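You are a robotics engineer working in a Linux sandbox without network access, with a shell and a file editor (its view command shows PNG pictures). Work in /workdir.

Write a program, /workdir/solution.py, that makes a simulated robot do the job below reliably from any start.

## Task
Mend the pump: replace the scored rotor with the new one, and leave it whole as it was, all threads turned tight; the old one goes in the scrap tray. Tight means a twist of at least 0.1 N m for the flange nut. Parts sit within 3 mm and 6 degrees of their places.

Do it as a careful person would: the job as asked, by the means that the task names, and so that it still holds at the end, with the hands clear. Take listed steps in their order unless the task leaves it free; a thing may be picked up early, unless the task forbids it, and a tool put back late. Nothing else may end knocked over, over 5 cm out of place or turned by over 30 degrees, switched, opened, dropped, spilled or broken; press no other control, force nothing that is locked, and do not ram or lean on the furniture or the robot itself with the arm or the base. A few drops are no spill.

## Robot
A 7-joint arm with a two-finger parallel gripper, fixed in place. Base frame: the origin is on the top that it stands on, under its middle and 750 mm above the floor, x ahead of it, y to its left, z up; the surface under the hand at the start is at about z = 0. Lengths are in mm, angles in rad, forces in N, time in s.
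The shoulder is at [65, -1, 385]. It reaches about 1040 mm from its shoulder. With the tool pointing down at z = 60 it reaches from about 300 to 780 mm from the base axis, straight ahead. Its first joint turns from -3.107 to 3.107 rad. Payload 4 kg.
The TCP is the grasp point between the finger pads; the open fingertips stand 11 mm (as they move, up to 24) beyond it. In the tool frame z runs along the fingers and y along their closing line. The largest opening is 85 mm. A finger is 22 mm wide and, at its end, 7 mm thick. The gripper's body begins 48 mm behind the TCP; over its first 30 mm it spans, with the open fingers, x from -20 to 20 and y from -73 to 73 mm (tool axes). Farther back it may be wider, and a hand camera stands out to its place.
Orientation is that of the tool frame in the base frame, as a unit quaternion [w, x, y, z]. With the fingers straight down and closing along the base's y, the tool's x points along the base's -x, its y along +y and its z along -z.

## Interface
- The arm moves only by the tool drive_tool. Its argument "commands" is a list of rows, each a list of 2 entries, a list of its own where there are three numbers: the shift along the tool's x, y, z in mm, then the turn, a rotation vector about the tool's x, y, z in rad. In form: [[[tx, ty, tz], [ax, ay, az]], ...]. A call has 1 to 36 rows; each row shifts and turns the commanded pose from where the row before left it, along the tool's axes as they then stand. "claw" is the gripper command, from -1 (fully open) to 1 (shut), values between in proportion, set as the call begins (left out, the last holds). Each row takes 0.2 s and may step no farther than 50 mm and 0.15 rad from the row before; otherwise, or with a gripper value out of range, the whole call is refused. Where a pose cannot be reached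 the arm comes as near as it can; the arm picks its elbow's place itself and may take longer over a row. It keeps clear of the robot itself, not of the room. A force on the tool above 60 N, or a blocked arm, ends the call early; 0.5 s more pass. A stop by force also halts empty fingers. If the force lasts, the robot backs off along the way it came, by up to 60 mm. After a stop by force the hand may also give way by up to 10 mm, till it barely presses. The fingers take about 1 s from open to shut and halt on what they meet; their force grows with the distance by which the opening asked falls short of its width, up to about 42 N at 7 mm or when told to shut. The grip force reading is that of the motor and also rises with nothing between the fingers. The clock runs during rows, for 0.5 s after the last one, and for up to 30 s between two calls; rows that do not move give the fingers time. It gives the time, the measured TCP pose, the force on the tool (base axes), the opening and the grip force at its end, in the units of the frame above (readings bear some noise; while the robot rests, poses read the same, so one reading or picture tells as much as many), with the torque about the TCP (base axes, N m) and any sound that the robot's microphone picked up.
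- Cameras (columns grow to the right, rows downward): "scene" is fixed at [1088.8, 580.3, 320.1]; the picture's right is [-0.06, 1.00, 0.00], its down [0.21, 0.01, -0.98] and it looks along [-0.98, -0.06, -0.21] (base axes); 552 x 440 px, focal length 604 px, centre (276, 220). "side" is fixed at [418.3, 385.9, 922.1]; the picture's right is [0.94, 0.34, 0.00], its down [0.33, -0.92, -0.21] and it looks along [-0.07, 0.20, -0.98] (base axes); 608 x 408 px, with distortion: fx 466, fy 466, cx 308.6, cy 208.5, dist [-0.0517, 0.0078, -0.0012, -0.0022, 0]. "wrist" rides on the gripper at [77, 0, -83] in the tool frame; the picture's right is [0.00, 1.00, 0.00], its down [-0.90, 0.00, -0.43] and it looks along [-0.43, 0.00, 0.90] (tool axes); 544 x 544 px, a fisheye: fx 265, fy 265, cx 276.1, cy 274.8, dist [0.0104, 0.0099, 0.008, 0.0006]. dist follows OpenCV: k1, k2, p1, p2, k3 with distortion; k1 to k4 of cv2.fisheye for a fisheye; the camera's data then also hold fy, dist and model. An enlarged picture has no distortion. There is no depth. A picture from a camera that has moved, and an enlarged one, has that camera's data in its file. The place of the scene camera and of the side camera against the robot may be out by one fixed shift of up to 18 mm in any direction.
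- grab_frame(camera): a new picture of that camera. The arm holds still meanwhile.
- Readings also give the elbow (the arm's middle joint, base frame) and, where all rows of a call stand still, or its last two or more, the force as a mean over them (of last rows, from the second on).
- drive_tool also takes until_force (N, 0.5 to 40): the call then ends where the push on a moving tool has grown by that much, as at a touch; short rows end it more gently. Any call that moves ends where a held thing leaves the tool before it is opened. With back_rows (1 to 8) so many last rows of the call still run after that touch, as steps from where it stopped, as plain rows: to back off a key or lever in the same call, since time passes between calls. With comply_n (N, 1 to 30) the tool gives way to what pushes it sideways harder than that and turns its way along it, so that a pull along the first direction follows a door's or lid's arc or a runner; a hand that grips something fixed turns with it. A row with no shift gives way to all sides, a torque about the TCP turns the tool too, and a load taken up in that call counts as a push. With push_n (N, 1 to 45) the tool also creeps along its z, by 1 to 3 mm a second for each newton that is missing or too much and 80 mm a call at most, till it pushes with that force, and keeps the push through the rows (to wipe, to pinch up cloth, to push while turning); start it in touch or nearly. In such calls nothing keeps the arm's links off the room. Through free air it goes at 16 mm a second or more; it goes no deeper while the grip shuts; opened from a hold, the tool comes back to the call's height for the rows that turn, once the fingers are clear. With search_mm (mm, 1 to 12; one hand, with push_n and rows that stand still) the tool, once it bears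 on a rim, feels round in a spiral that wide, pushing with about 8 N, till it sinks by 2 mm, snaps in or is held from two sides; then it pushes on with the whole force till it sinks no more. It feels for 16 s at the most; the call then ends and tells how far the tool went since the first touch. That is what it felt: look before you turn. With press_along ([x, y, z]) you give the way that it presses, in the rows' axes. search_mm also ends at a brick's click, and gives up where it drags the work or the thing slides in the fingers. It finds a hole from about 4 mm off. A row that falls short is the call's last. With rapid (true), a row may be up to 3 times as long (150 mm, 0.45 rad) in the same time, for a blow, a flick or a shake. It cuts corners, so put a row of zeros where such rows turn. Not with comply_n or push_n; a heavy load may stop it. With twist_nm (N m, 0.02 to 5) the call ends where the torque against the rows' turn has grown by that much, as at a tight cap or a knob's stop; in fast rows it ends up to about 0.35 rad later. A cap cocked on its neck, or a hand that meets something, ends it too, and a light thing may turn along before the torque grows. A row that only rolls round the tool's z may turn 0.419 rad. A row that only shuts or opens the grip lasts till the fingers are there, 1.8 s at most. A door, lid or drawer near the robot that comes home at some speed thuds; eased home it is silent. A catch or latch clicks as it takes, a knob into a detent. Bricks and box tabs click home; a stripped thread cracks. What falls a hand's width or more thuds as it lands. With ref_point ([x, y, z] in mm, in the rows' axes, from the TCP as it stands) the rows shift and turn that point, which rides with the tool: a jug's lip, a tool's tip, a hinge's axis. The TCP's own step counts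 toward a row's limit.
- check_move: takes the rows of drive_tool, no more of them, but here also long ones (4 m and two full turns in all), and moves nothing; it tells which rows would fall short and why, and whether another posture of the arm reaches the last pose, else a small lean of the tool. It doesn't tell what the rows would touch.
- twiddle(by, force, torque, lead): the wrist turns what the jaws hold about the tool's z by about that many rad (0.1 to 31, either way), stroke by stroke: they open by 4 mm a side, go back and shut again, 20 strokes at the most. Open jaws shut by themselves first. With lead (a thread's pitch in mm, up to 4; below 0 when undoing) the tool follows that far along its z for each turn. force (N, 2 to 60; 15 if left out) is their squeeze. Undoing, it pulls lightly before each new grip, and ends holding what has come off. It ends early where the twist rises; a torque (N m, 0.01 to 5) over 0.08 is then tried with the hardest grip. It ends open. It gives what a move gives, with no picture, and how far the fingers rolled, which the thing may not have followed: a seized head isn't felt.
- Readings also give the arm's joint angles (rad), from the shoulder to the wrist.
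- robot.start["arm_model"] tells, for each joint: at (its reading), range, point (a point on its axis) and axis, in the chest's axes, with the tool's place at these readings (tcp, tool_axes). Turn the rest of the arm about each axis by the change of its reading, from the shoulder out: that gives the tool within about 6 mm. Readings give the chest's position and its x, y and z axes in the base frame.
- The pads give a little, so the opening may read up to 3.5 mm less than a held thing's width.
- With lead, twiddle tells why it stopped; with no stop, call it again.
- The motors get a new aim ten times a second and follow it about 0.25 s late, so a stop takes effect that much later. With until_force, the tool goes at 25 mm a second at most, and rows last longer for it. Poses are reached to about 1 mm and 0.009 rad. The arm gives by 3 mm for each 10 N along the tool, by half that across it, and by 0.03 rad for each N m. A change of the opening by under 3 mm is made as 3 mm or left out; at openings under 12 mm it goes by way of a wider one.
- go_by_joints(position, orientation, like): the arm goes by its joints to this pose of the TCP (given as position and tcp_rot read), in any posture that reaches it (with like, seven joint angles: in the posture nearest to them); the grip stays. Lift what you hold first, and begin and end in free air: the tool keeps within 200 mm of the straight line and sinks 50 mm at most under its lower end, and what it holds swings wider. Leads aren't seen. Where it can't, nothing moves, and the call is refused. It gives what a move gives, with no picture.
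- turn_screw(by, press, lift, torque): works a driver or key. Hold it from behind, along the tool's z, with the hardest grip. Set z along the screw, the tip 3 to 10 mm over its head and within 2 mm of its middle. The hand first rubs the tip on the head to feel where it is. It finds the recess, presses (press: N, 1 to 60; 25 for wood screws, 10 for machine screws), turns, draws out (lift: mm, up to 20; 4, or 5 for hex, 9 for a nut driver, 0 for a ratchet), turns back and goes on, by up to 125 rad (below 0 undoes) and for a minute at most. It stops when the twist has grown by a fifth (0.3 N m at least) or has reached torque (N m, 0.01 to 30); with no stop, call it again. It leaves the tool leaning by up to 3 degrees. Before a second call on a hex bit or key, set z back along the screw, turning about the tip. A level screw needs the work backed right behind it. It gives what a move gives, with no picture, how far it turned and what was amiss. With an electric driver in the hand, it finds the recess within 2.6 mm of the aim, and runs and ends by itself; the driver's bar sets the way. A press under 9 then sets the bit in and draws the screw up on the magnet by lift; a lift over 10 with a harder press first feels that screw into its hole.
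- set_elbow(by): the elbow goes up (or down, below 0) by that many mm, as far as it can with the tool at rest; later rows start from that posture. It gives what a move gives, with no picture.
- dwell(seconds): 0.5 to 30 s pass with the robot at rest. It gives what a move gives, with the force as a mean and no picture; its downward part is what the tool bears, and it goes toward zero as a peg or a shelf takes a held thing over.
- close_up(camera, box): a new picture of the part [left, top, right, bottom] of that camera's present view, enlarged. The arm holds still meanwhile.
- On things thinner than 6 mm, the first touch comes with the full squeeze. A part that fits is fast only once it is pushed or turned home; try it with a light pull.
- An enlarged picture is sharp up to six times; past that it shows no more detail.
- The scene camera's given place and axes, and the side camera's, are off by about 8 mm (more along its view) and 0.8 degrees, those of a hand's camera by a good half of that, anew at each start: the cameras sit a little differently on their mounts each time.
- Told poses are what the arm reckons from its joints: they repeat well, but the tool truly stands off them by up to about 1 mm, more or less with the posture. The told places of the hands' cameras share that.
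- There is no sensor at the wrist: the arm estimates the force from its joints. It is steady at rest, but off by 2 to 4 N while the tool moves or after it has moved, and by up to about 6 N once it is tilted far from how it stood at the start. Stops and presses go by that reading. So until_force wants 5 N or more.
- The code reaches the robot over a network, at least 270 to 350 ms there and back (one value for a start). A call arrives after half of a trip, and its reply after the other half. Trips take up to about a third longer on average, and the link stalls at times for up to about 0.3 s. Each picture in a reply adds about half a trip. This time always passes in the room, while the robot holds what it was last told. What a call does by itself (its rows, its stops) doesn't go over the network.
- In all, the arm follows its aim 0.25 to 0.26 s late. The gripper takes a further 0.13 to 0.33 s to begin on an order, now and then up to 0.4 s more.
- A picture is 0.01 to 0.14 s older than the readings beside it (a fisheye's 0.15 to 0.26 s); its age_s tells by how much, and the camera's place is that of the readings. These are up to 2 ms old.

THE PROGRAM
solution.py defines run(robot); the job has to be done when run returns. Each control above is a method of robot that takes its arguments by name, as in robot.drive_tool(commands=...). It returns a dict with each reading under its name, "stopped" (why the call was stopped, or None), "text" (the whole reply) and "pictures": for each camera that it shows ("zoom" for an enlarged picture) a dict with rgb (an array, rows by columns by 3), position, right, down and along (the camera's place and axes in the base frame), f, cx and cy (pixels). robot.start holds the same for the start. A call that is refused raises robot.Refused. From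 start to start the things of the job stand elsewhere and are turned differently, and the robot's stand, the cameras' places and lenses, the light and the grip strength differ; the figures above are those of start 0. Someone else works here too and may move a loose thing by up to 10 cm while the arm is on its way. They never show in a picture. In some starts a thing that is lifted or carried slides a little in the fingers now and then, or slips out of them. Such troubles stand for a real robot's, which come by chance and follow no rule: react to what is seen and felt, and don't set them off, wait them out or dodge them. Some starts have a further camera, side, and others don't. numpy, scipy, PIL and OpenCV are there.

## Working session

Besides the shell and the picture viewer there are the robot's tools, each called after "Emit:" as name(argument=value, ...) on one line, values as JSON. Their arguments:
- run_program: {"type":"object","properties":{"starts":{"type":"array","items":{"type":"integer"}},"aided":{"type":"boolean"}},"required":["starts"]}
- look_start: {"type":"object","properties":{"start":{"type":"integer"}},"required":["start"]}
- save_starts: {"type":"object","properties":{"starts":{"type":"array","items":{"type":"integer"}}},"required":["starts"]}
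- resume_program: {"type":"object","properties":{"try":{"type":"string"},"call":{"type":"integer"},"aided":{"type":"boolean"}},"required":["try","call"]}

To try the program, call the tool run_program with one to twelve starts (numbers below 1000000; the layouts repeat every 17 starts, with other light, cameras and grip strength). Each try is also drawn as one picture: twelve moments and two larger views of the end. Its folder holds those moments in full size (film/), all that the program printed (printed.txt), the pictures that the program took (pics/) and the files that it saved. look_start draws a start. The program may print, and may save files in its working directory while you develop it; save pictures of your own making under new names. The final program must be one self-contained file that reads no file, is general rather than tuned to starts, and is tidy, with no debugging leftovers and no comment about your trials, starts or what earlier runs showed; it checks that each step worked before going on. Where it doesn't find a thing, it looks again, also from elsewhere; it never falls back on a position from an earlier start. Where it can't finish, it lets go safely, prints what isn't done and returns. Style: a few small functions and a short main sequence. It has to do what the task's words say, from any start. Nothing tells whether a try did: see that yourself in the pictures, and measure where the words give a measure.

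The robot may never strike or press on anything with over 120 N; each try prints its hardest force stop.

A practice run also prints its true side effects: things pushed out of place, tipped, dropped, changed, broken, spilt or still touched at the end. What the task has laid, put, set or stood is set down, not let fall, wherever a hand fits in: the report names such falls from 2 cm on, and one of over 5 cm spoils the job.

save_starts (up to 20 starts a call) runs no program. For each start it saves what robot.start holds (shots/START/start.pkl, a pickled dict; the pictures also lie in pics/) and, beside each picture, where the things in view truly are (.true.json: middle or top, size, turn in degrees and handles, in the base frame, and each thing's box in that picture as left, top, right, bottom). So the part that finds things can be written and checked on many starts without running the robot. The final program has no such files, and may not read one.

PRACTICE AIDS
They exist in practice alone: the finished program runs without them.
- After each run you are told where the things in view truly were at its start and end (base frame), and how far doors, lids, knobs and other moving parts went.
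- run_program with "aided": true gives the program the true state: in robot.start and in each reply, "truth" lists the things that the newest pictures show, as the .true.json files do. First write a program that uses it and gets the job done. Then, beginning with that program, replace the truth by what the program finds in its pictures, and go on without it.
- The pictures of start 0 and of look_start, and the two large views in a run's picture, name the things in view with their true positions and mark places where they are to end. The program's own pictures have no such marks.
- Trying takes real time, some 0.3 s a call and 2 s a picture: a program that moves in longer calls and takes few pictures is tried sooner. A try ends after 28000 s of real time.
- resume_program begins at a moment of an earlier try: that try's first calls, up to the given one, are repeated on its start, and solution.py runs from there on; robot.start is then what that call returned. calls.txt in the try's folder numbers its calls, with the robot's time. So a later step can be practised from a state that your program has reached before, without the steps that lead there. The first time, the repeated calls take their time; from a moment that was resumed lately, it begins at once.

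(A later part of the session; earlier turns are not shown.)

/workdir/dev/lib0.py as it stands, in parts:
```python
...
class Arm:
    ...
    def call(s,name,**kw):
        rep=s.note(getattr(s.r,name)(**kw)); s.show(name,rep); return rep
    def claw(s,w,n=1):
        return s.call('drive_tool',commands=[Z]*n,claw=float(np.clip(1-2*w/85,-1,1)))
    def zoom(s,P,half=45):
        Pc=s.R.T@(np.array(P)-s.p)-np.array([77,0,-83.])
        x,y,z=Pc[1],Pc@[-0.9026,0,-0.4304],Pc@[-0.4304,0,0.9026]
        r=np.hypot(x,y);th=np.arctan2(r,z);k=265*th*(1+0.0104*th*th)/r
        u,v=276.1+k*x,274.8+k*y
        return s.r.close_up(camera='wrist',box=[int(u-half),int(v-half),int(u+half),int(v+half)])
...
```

View /workdir/dev/a.png

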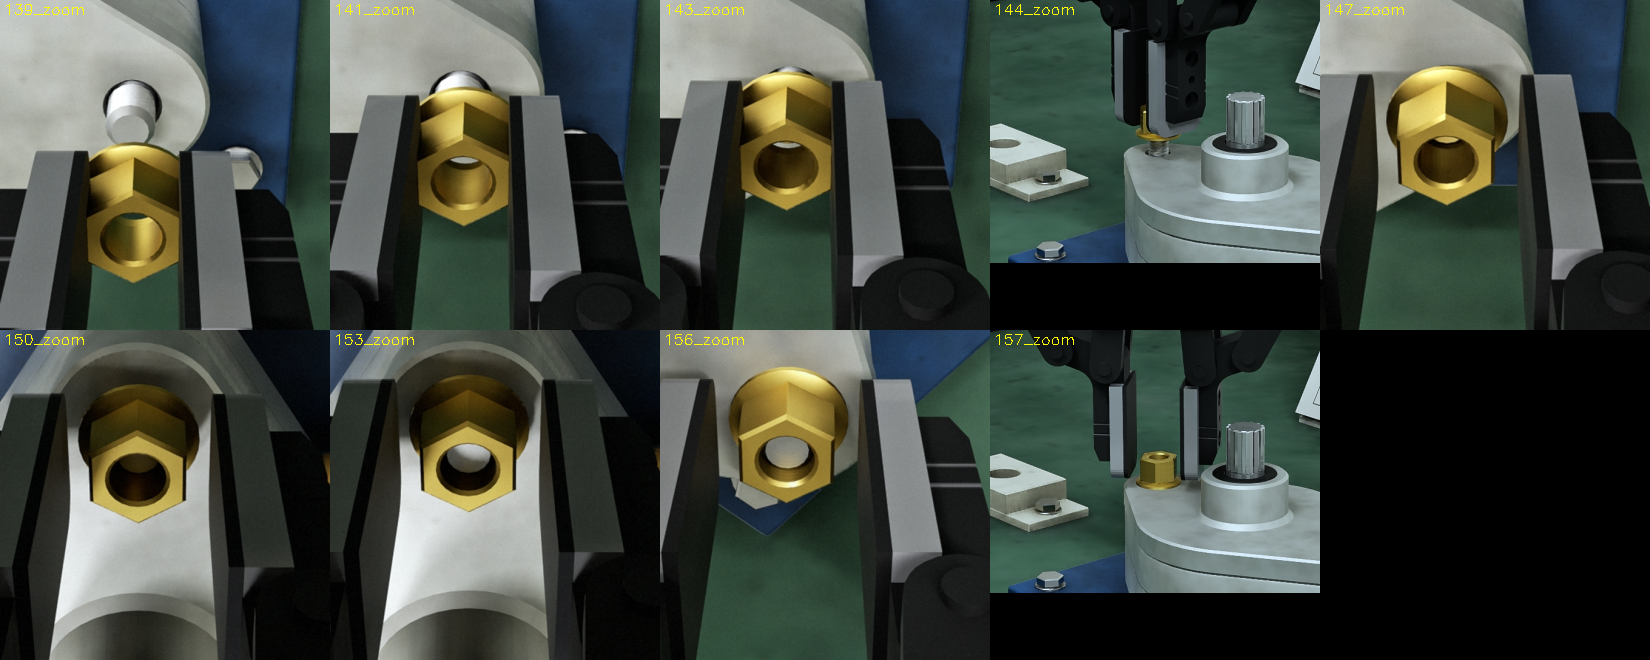

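```bash
cd /workdir; tail -1 runs/009_start0/calls.txt
cat dev/lib0.py - > solution.py <<'E'
def nut(a):
    r=a.zoom(C-50*U+55*UP); print('   nut',[(t['centre'],t['yaw']) for t in r['truth'] if t['name']=='flange nut'][:1])
def run(robot):
    a=Arm(robot)
    a.claw(0,3)
    nut(a)
    for i in range(6):
        a.call('drive_tool',commands=[[[0,0,0],[0,0,0.015]],Z,Z,Z])
    nut(a)
    a.call('drive_tool',commands=[[[0,0,0],[0,0,-0.06]],Z,Z,Z])
    a.claw(20)
    for tq in [0.3,0.5,0.8]:
        rep=a.call('twiddle',by=3,lead=1.25,force=30,torque=tq)
        nut(a)
E
```

```text
132 789.2 s close_up
```

Emit:
resume_program(try="runs/009_start0", call=132, aided=true)

```text
start 0: the program ran to its end; ended at 862 s after 17 calls; force stops 0; side effects: none; picture: runs/010_start0/film.png
truly, at the start (base frame, mm): new rotor middle [153.0, 451.0, 33.0], turned 165.0 degrees; pump cover middle [325.0, 537.0, 49.0], turned 45.0 degrees; flange nut middle [290.0, 502.0, 51.0], turned 45.0 degrees; flange nut middle [361.0, 573.0, 51.0], turned 45.0 degrees; scored rotor middle [325.0, 537.0, 46.0], turned 45.0 degrees; pump scrap top [452.0, 693.0, 4.0], turned 45.0 degrees; red flat connector middle [-3.0, 258.0, 8.0], turned -45.0 degrees; blue flat connector middle [32.0, 223.0, 8.0], turned -45.0 degrees; leaflet middle [138.0, 764.0, 133.0], turned 44.0 degrees; yellow flat connector middle [67.0, 188.0, 8.0], turned -45.0 degrees
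truly, at the end (base frame, mm): new rotor middle [325.0, 537.0, 46.0], turned 165.0 degrees; pump cover middle [325.0, 537.0, 49.0], turned 45.0 degrees; flange nut middle [290.0, 502.0, 51.0], turned -162.0 degrees; flange nut middle [452.0, 508.0, 5.0], turned -135.0 degrees; scored rotor middle [447.0, 688.0, 37.0], turned 45.0 degrees; pump scrap top [452.0, 693.0, 4.0], turned 45.0 degrees; scrap tray middle [452.0, 693.0, 16.0], turned 45.0 degrees; leaflet middle [138.0, 764.0, 133.0], turned 44.0 degrees; blue flat connector middle [32.0, 223.0, 8.0], turned -45.0 degrees; red flat connector middle [-3.0, 258.0, 8.0], turned -45.0 degrees; yellow flat connector middle [67.0, 188.0, 8.0], turned -45.0 degrees
.0)]
drive_tool t 794.0 p [290.5 502.8  74.3] h -4.2 err [0. 0. 0.] [ -0.   0. -10.] F [-0.2, 0.4, -0.8] M [0.33, -0.11, 0.06] w 12.8 41.5 q3,7 [0.099, -1.084] ['mean force: [-0.23, 0.25, -0.4]']
drive_tool t 795.6 p [290.5 502.8  74.3] h -5.0 err [0. 0. 0.] [ -2.   0. -24.] F [-0.2, 0.0, -0.3] M [0.41, -0.12, 0.08] w 13.2 41.6 q3,7 [0.105, -1.096] ['mean force: [0.01, 0.41, -0.04]']
drive_tool t 797.4 p [290.4 502.8  74.3] h -6.0 err [-0.1  0.   0. ] [ -2.  -2. -40.] F [-0.5, 0.2, 0.0] M [0.3, -0.15, 0.16] w 13.2 42.0 q3,7 [0.108, -1.108] ['mean force: [-0.36, 0.19, -0.42]']
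drive_tool t 799.1 p [290.4 502.8  74.3] h -6.7 err [-0.1  0.   0. ] [ -3.  -4. -52.] F [-0.5, -0.2, 0.3] M [0.31, -0.05, 0.11] w 13.2 41.7 q3,7 [0.112, -1.119] ['mean force: [-0.46, -0.05, -0.24]']
drive_tool t 800.8 p [290.4 502.8  74.3] h -7.3 err [-0.1  0.   0. ] [ -3.  -2. -64.] F [0.1, 1.0, -0.8] M [0.32, -0.13, 0.15] w 13.2 41.8 q3,7 [0.115, -1.129] ['mean force: [0.07, 0.76, -0.41]']
drive_tool t 802.5 p [290.4 502.8  74.3] h -8.1 err [-0.1  0.   0. ] [ -3.  -2. -78.] F [-0.2, 0.0, 0.1] M [0.31, -0.04, 0.16] w 13.2 42.4 q3,7 [0.119, -1.14] ['mean force: [0.09, 0.6, -0.28]']
   nut [([290.0, 502.0, 51.0], -156.0)]
drive_tool t 804.8 p [290.3 502.9  74.3] h -5.4 err [-0.2  0.1  0. ] [ -4.   0. -30.] F [1.1, 0.1, 0.5] M [0.33, 0.07, -0.04] w 12.8 42.0 q3,7 [0.106, -1.101] ['mean force: [1.02, -0.01, 0.25]']
drive_tool t 806.4 p [290.3 502.9  74.2] h -5.3 err [-0.2  0.1 -0.1] [ -2.  -4. -28.] F [1.2, 0.1, -0.1] M [0.4, 0.11, -0.04] w 19.9 0.1 q3,7 [0.106, -1.101] ['mean force: [1.12, 0.0, -0.01]']
twiddle t 818.8 p [290.3 502.8  74.1] h -11.0 err [-0.2  0.  -0.2] [  -1.   -2. -128.] F [-1.2, 0.1, 0.0] M [0.33, -0.16, 0.17] w 19.9 0.1 q3,7 [0.129, -1.175] ['mean force: [-1.06, 0.15, 0.11]', 'fingers rolled: 0.035', 'strokes: 2', 'stopped: the twist at the wrist rose to the torque asked for']
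   nut [([290.0, 502.0, 51.0], -160.0)]
twiddle t 841.2 p [290.6 503.   73.3] h -62.9 err [ 0.1  0.2 -1. ] [  -20.    11. -1034.] F [-0.5, -0.3, -0.6] M [0.36, -0.06, 0.0] w 20.8 0.1 q3,7 [0.349, -1.878] ['mean force: [-0.45, -0.3, -0.71]', 'fingers rolled: 3.002', 'strokes: 3']
   nut [([290.0, 502.0, 51.0], -161.0)]
twiddle t 861.2 p [290.3 503.4  72.9] h -115.7 err [-0.2  0.6 -1.4] [  -32.    17. -1955.] F [-0.3, 0.1, -0.4] M [0.18, -0.35, -0.14] w 21.1 0.2 q3,7 [0.567, -2.634] ['mean force: [0.33, 0.21, -0.24]', 'fingers rolled: 3.002', 'strokes: 2']
   nut [([290.0, 502.0, 51.0], -162.0)]
```

```bash
cd /workdir; cat > dev/aided1.py <<'E'
import numpy as np, cv2
from scipy.spatial.transform import Rotation as Rot
np.set_printoptions(suppress=True,linewidth=200)
STILL=[[0,0,0],[0,0,0]]
UP=np.array([0,0,1.])
def wrap(a): return (a+np.pi)%(2*np.pi)-np.pi
def rz(a): return Rot.from_rotvec([0,0,a]).as_matrix()
def down(h,lean=0.0): return rz(h)@Rot.from_rotvec([0,-lean,0]).as_matrix()@np.diag([1.,-1,-1])
def az(p): return np.arctan2(p[1],p[0]-60)
def reach(p): return np.hypot(p[1],p[0]-60)
class Arm:
    def __init__(s,robot):
        s.r=robot; s.note(robot.start)
    def note(s,rep):
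        s.rep=rep; s.p=np.array(rep['position'],float); q=rep['tcp_rot']; s.R=Rot.from_quat([q[1],q[2],q[3],q[0]]).as_matrix()
        return rep
    def heading(s,R=None):
        R=s.R if R is None else R
        return np.arctan2(R[0,1],-R[1,1])
    def call(s,name,**kw):
        rep=s.note(getattr(s.r,name)(**kw))
        extra=[l for l in rep['text'].split('\n') if l.split(':')[0] not in ('clock','position','tcp_rot','force','moment','width','grip_force','joint angles','elbow','chest position','chest axes',"joints allow a turn about the tool's z of",'mean force')]
        print(name[:5],'t',rep['clock'],'p',s.p,'h %.1f'%np.degrees(s.heading()),'F',rep['force'],'w',rep['width'],rep['grip_force'],'q3,7',rep['joint angles'][2::4],'ez',rep['elbow'][2],extra)
        return rep
    def go(s,p,R=None,step=40,still=0,**kw):
        p=np.array(p,float); R=s.R if R is None else R
        q7=s.rep['joint angles'][6]
        turn=wrap(s.heading(R)-s.heading())
        if abs(turn)>0.3:
            now=q7+wrap(s.heading()-az(s.p)-q7)
            turn=wrap(s.heading(R)-az(p))-now+wrap(az(p)-az(s.p))
        rest=Rot.from_matrix((rz(turn)@s.R).T@R).as_rotvec()
        n=int(max(1,np.ceil(np.linalg.norm(p-s.p)/step),np.ceil((abs(turn)+np.linalg.norm(rest))/0.14)))
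        Rs=[rz(turn*i/n)@s.R@Rot.from_rotvec(rest*i/n).as_matrix() for i in range(n+1)]
        rows=[[(A.T@(p-s.p)/n).tolist(),Rot.from_matrix(A.T@B).as_rotvec().tolist()] for A,B in zip(Rs,Rs[1:])]+[STILL]*still
        for i in range(0,len(rows),36):
            rep=s.call('drive_tool',commands=rows[i:i+36],**kw)
            if rep['stopped']: break
        return rep
    def exact(s,p,R):
        s.go(p,R,step=20,still=2)
        for i in range(2):
            if np.linalg.norm(s.p-p)<0.5: break
            s.go(p,R,still=2)
    def claw(s,w,n=1):
        return s.call('drive_tool',commands=[STILL]*n,claw=float(np.clip(1-2*w/85,-1,1)))
    def zoom(s,P,rad,tag=''):
        Pc=s.R.T@(np.array(P)-s.p)-np.array([77,0,-83.])
        x,y,z=Pc[1],Pc@[-0.9026,0,-0.4304],Pc@[-0.4304,0,0.9026]
        r=np.hypot(x,y);th=np.arctan2(r,z);k=265*th*(1+0.0104*th*th)/r
        u,v=276.1+k*x,274.8+k*y
        half=max(45,265*np.arctan(rad/np.linalg.norm(Pc)))
        rep=s.r.close_up(camera='wrist',box=[int(max(0,u-half)),int(max(0,v-half)),int(min(544,u+half)),int(min(544,v+half))])
        s.keep(rep,tag); return rep
    def frame(s,tag):
        rep=s.r.grab_frame(camera='wrist'); s.keep(rep,tag); return rep
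    def keep(s,rep,tag):
        print('  ',tag,*['%s %s %d %d;'%(t['name'][:5],[int(x) for x in t['centre']],t['yaw'],t['tilt']) for t in rep['truth'] if t['name'] in('flange nut','pump cover','scrap tray') or 'rotor' in t['name']])
        s.truth=rep['truth']
        LOG.append(dict(tag=tag,pic=list(rep['pictures'].values())[0],p=s.p,R=s.R,w=s.rep['width'],truth=rep['truth']))
    def find(s,name,near=None):
        L=[t for t in s.truth if t['name']==name]
        if near is not None: L.sort(key=lambda t:np.linalg.norm(np.array(t['centre'])[:2]-near[:2]))
        t=L[0]; c=np.array(t.get('centre',t.get('top'))); 
        if t.get('tilt',0)>10: raise Exception('tipped '+name)
        return c*[1,1,0],np.radians(t['yaw'])
LOG=[]
def held(a,w):
    if abs(a.rep['width']-w)>2.5:
        a.frame('LOST'); a.r.grab_frame(camera='scene'); raise Exception('lost')
def job(robot):
    a=Arm(robot); a.truth=robot.start['truth']
    C,yaw=a.find('pump cover'); C=rz(yaw)@(np.round(rz(-yaw)@C/10)*10)
    N,_=a.find('new rotor'); T,_=a.find('pump scrap')
    U,V=rz(yaw)[:,0],rz(yaw)[:,1]; H=yaw-np.pi/2; R0=down(H)
    a.go([*a.p[:2],380]); a.frame('high')
    S=C-100*U
    a.go(S+330*UP,R0,still=1); a.frame('survey')
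    a.go(C+200*UP,R0,still=2); a.frame('over'); a.zoom(C+30*UP,100,'pump')
    a.go(C+200*UP,down(H+np.pi*0.9),still=2); a.zoom(C+30*UP,100,'pump')
    a.go(C+115*UP,down(H+np.pi*0.9),still=2); a.zoom(C+45*UP,75,'pump')
    a.go(C+115*UP,down(H+np.pi*0.45),still=2); a.zoom(C+45*UP,75,'pump')
    a.go(C+115*UP,R0,still=2); a.zoom(C+45*UP,75,'pump')
    spots=[]
    def spot(cands,clear):
        for u,v in cands:
            P=C+u*U+v*V
            if reach(P)<715 and np.linalg.norm(P-N)>clear+40 and all(np.linalg.norm(P-Q)>clear+c for Q,c in spots):
                spots.append((P,clear)); return P
    grid=[(u,v) for u in range(-250,200,10) for v in range(-300,-94,10)]
    pc=spot(sorted([g for g in grid if g[1]<=-120],key=lambda g:np.hypot(*g)),68)
    pn=[spot(sorted(grid,key=lambda g:np.hypot(g[0]-u,g[1])),28) for u in(-50,50)]
    for k,u in enumerate((-50,50)):
        n=C+u*U
        a.go(n+110*UP,R0,claw=1-2*24/85,still=1); a.zoom(n+52*UP,15,'nut_on')
        a.exact(n+73*UP,R0)
        for i in range(6):
            if a.call('twiddle',by=-31,lead=-1.25,force=30)['stopped']: break
        a.go(a.p+20*UP,step=10,still=1); a.zoom(a.p-22*a.R[:,2]*-1,15,'nut_held'); held(a,13)
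        a.go(pn[k]+105*UP,R0); held(a,13)
        a.go(pn[k]+36*UP,R0,still=1); a.zoom(a.p+22*a.R[:,2],15,'nut_held'); held(a,13)
        a.go(pn[k]+20*UP,step=1.5,until_force=5)
        a.claw(26); a.go(pn[k]+110*UP)
    a.go(C+115*UP,R0,claw=1-2*48/85,still=2); a.zoom(C+45*UP,75,'pump_nonuts')
    a.exact(C+71.5*UP,R0); a.claw(0)
    a.go(C+120*UP,R0,step=5,still=1); a.zoom(C+95*UP,75,'cover_held'); held(a,32)
    a.go(pc+120*UP,R0); a.go(pc+44*UP,R0,still=1); a.zoom(pc+20*UP,75,'cover_held'); held(a,32)
    a.go(pc+25*UP,step=1.5,until_force=6); a.claw(48); a.go(pc+120*UP)
    a.go(C+130*UP+50*V,R0,still=2); a.zoom(C+36*UP,70,'open_old'); a.zoom(C+36*UP,36,'ring_old')
    a.go(C+130*UP,down(az(T),0.5),claw=1-2*32/85)
    out=rz(az(T))[:,0]
    a.exact(C+72*UP-4*out,down(az(T),0.5)); a.claw(0)
    a.go(a.p+45*UP,step=5,still=1); a.zoom(a.p,40,'old_held'); held(a,14)
    T=T-12*out
    a.go(T+120*UP,still=1); a.frame('tray'); held(a,14)
    a.go(T+72*UP); held(a,14); a.go(T+50*UP,step=1.5,until_force=5); a.claw(34); a.go(T+130*UP); a.frame('tray_done')
    a.go(C+130*UP+50*V,R0,still=2); a.zoom(C+36*UP,70,'open_empty'); a.zoom(C+36*UP,36,'ring_empty')
    a.go(N+220*UP,R0,still=2); a.frame('rotor_far')
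    N,y=a.find('new rotor')
    a.go(N+130*UP+20*V,R0,still=2); a.frame('rotor_near'); N,y=a.find('new rotor'); a.zoom(N+35*UP,35,'rotor')
    z0=[t for t in a.truth if t['name']=='new rotor'][0]['foot_top_z'][0]
    Rg=down(H+wrap(6*(y-yaw))/6)
    a.go(N+110*UP,Rg,still=2); a.zoom(N+40*UP,35,'rotor'); 
    a.exact(N+(z0+57)*UP,Rg); a.claw(0)
    a.go(N+145*UP,Rg,step=15,still=1); a.zoom(a.p+15*a.R[:,2],40,'rotor_held'); held(a,14)
    a.go(C+145*UP,R0); a.exact(C+100*UP,R0); a.zoom(a.p+15*a.R[:,2],45,'rotor_held'); held(a,14)
    a.go(C+66*UP,R0,step=1.5,until_force=6); z=a.p[2]; a.claw(48); a.go(C+130*UP)
    a.go(C+130*UP+50*V,R0,still=2); a.zoom(C+36*UP,70,'open_new'); a.zoom(C+36*UP,36,'ring_new')
    if z>74: raise Exception('rotor high')
    a.go(pc+100*UP,R0,still=2); a.frame('cover_near'); pc,y=a.find('pump cover'); a.zoom(pc+9*UP,75,'cover')
    a.exact(pc+35.5*UP,down(y-np.pi/2)); a.claw(0)
    a.go(pc+122*UP,step=15,still=1); a.zoom(a.p-25*UP,75,'cover_held'); held(a,32)
    a.go(C+122*UP,R0); a.exact(C+119*UP,R0); a.zoom(a.p-25*UP,75,'cover_held'); held(a,32)
    a.go(C+93*UP,R0,step=2,until_force=6); a.zoom(a.p-25*UP,75,'cover_held')
    a.go(C+66*UP,R0,step=2,until_force=6); z=a.p[2]; a.claw(48); a.go(C+115*UP,still=2); a.zoom(C+45*UP,75,'pump_nonuts')
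    if z>75: raise Exception('cover high')
    for k,u in enumerate((-50,50)):
        n=C+u*U
        a.go(pn[k]+110*UP,R0,claw=1-2*26/85); a.go(pn[k]+70*UP,R0,still=2); a.frame('nut_near'); P,y=a.find('flange nut',pn[k]); a.zoom(P+6*UP,15,'nut')
        a.exact(P+28.3*UP,down(H+wrap(6*(y-yaw))/6)); a.claw(0)
        a.go(P+100*UP,still=1); a.zoom(a.p+22*a.R[:,2],15,'nut_held'); held(a,13)
        a.go(n+100*UP,R0,still=2); a.zoom(n+62*UP,25,'nut_over'); held(a,13)
        a.exact(n+86*UP,R0)
        a.go(n+74*UP,R0,step=0.7,until_force=5); a.zoom(n+58*UP,15,'nut_set')
        for i in range(6):
            if a.call('twiddle',by=31,lead=1.25,force=30,torque=0.22)['stopped']: break
        a.call('twiddle',by=1,lead=1.25,force=30,torque=0.22)
        a.go(a.p+40*UP); a.go(n+110*UP,R0,still=2); a.zoom(n+52*UP,15,'nut_on')
    a.go(C+200*UP,R0); a.frame('end')
def run(robot):
    import pickle,traceback
    try: job(robot)
    except Exception as e: traceback.print_exc(); print('FAILED',e)
    pickle.dump(LOG,open('log.pkl','wb'))
E
cp dev/aided1.py solution.py
```

```text
(no output)
```

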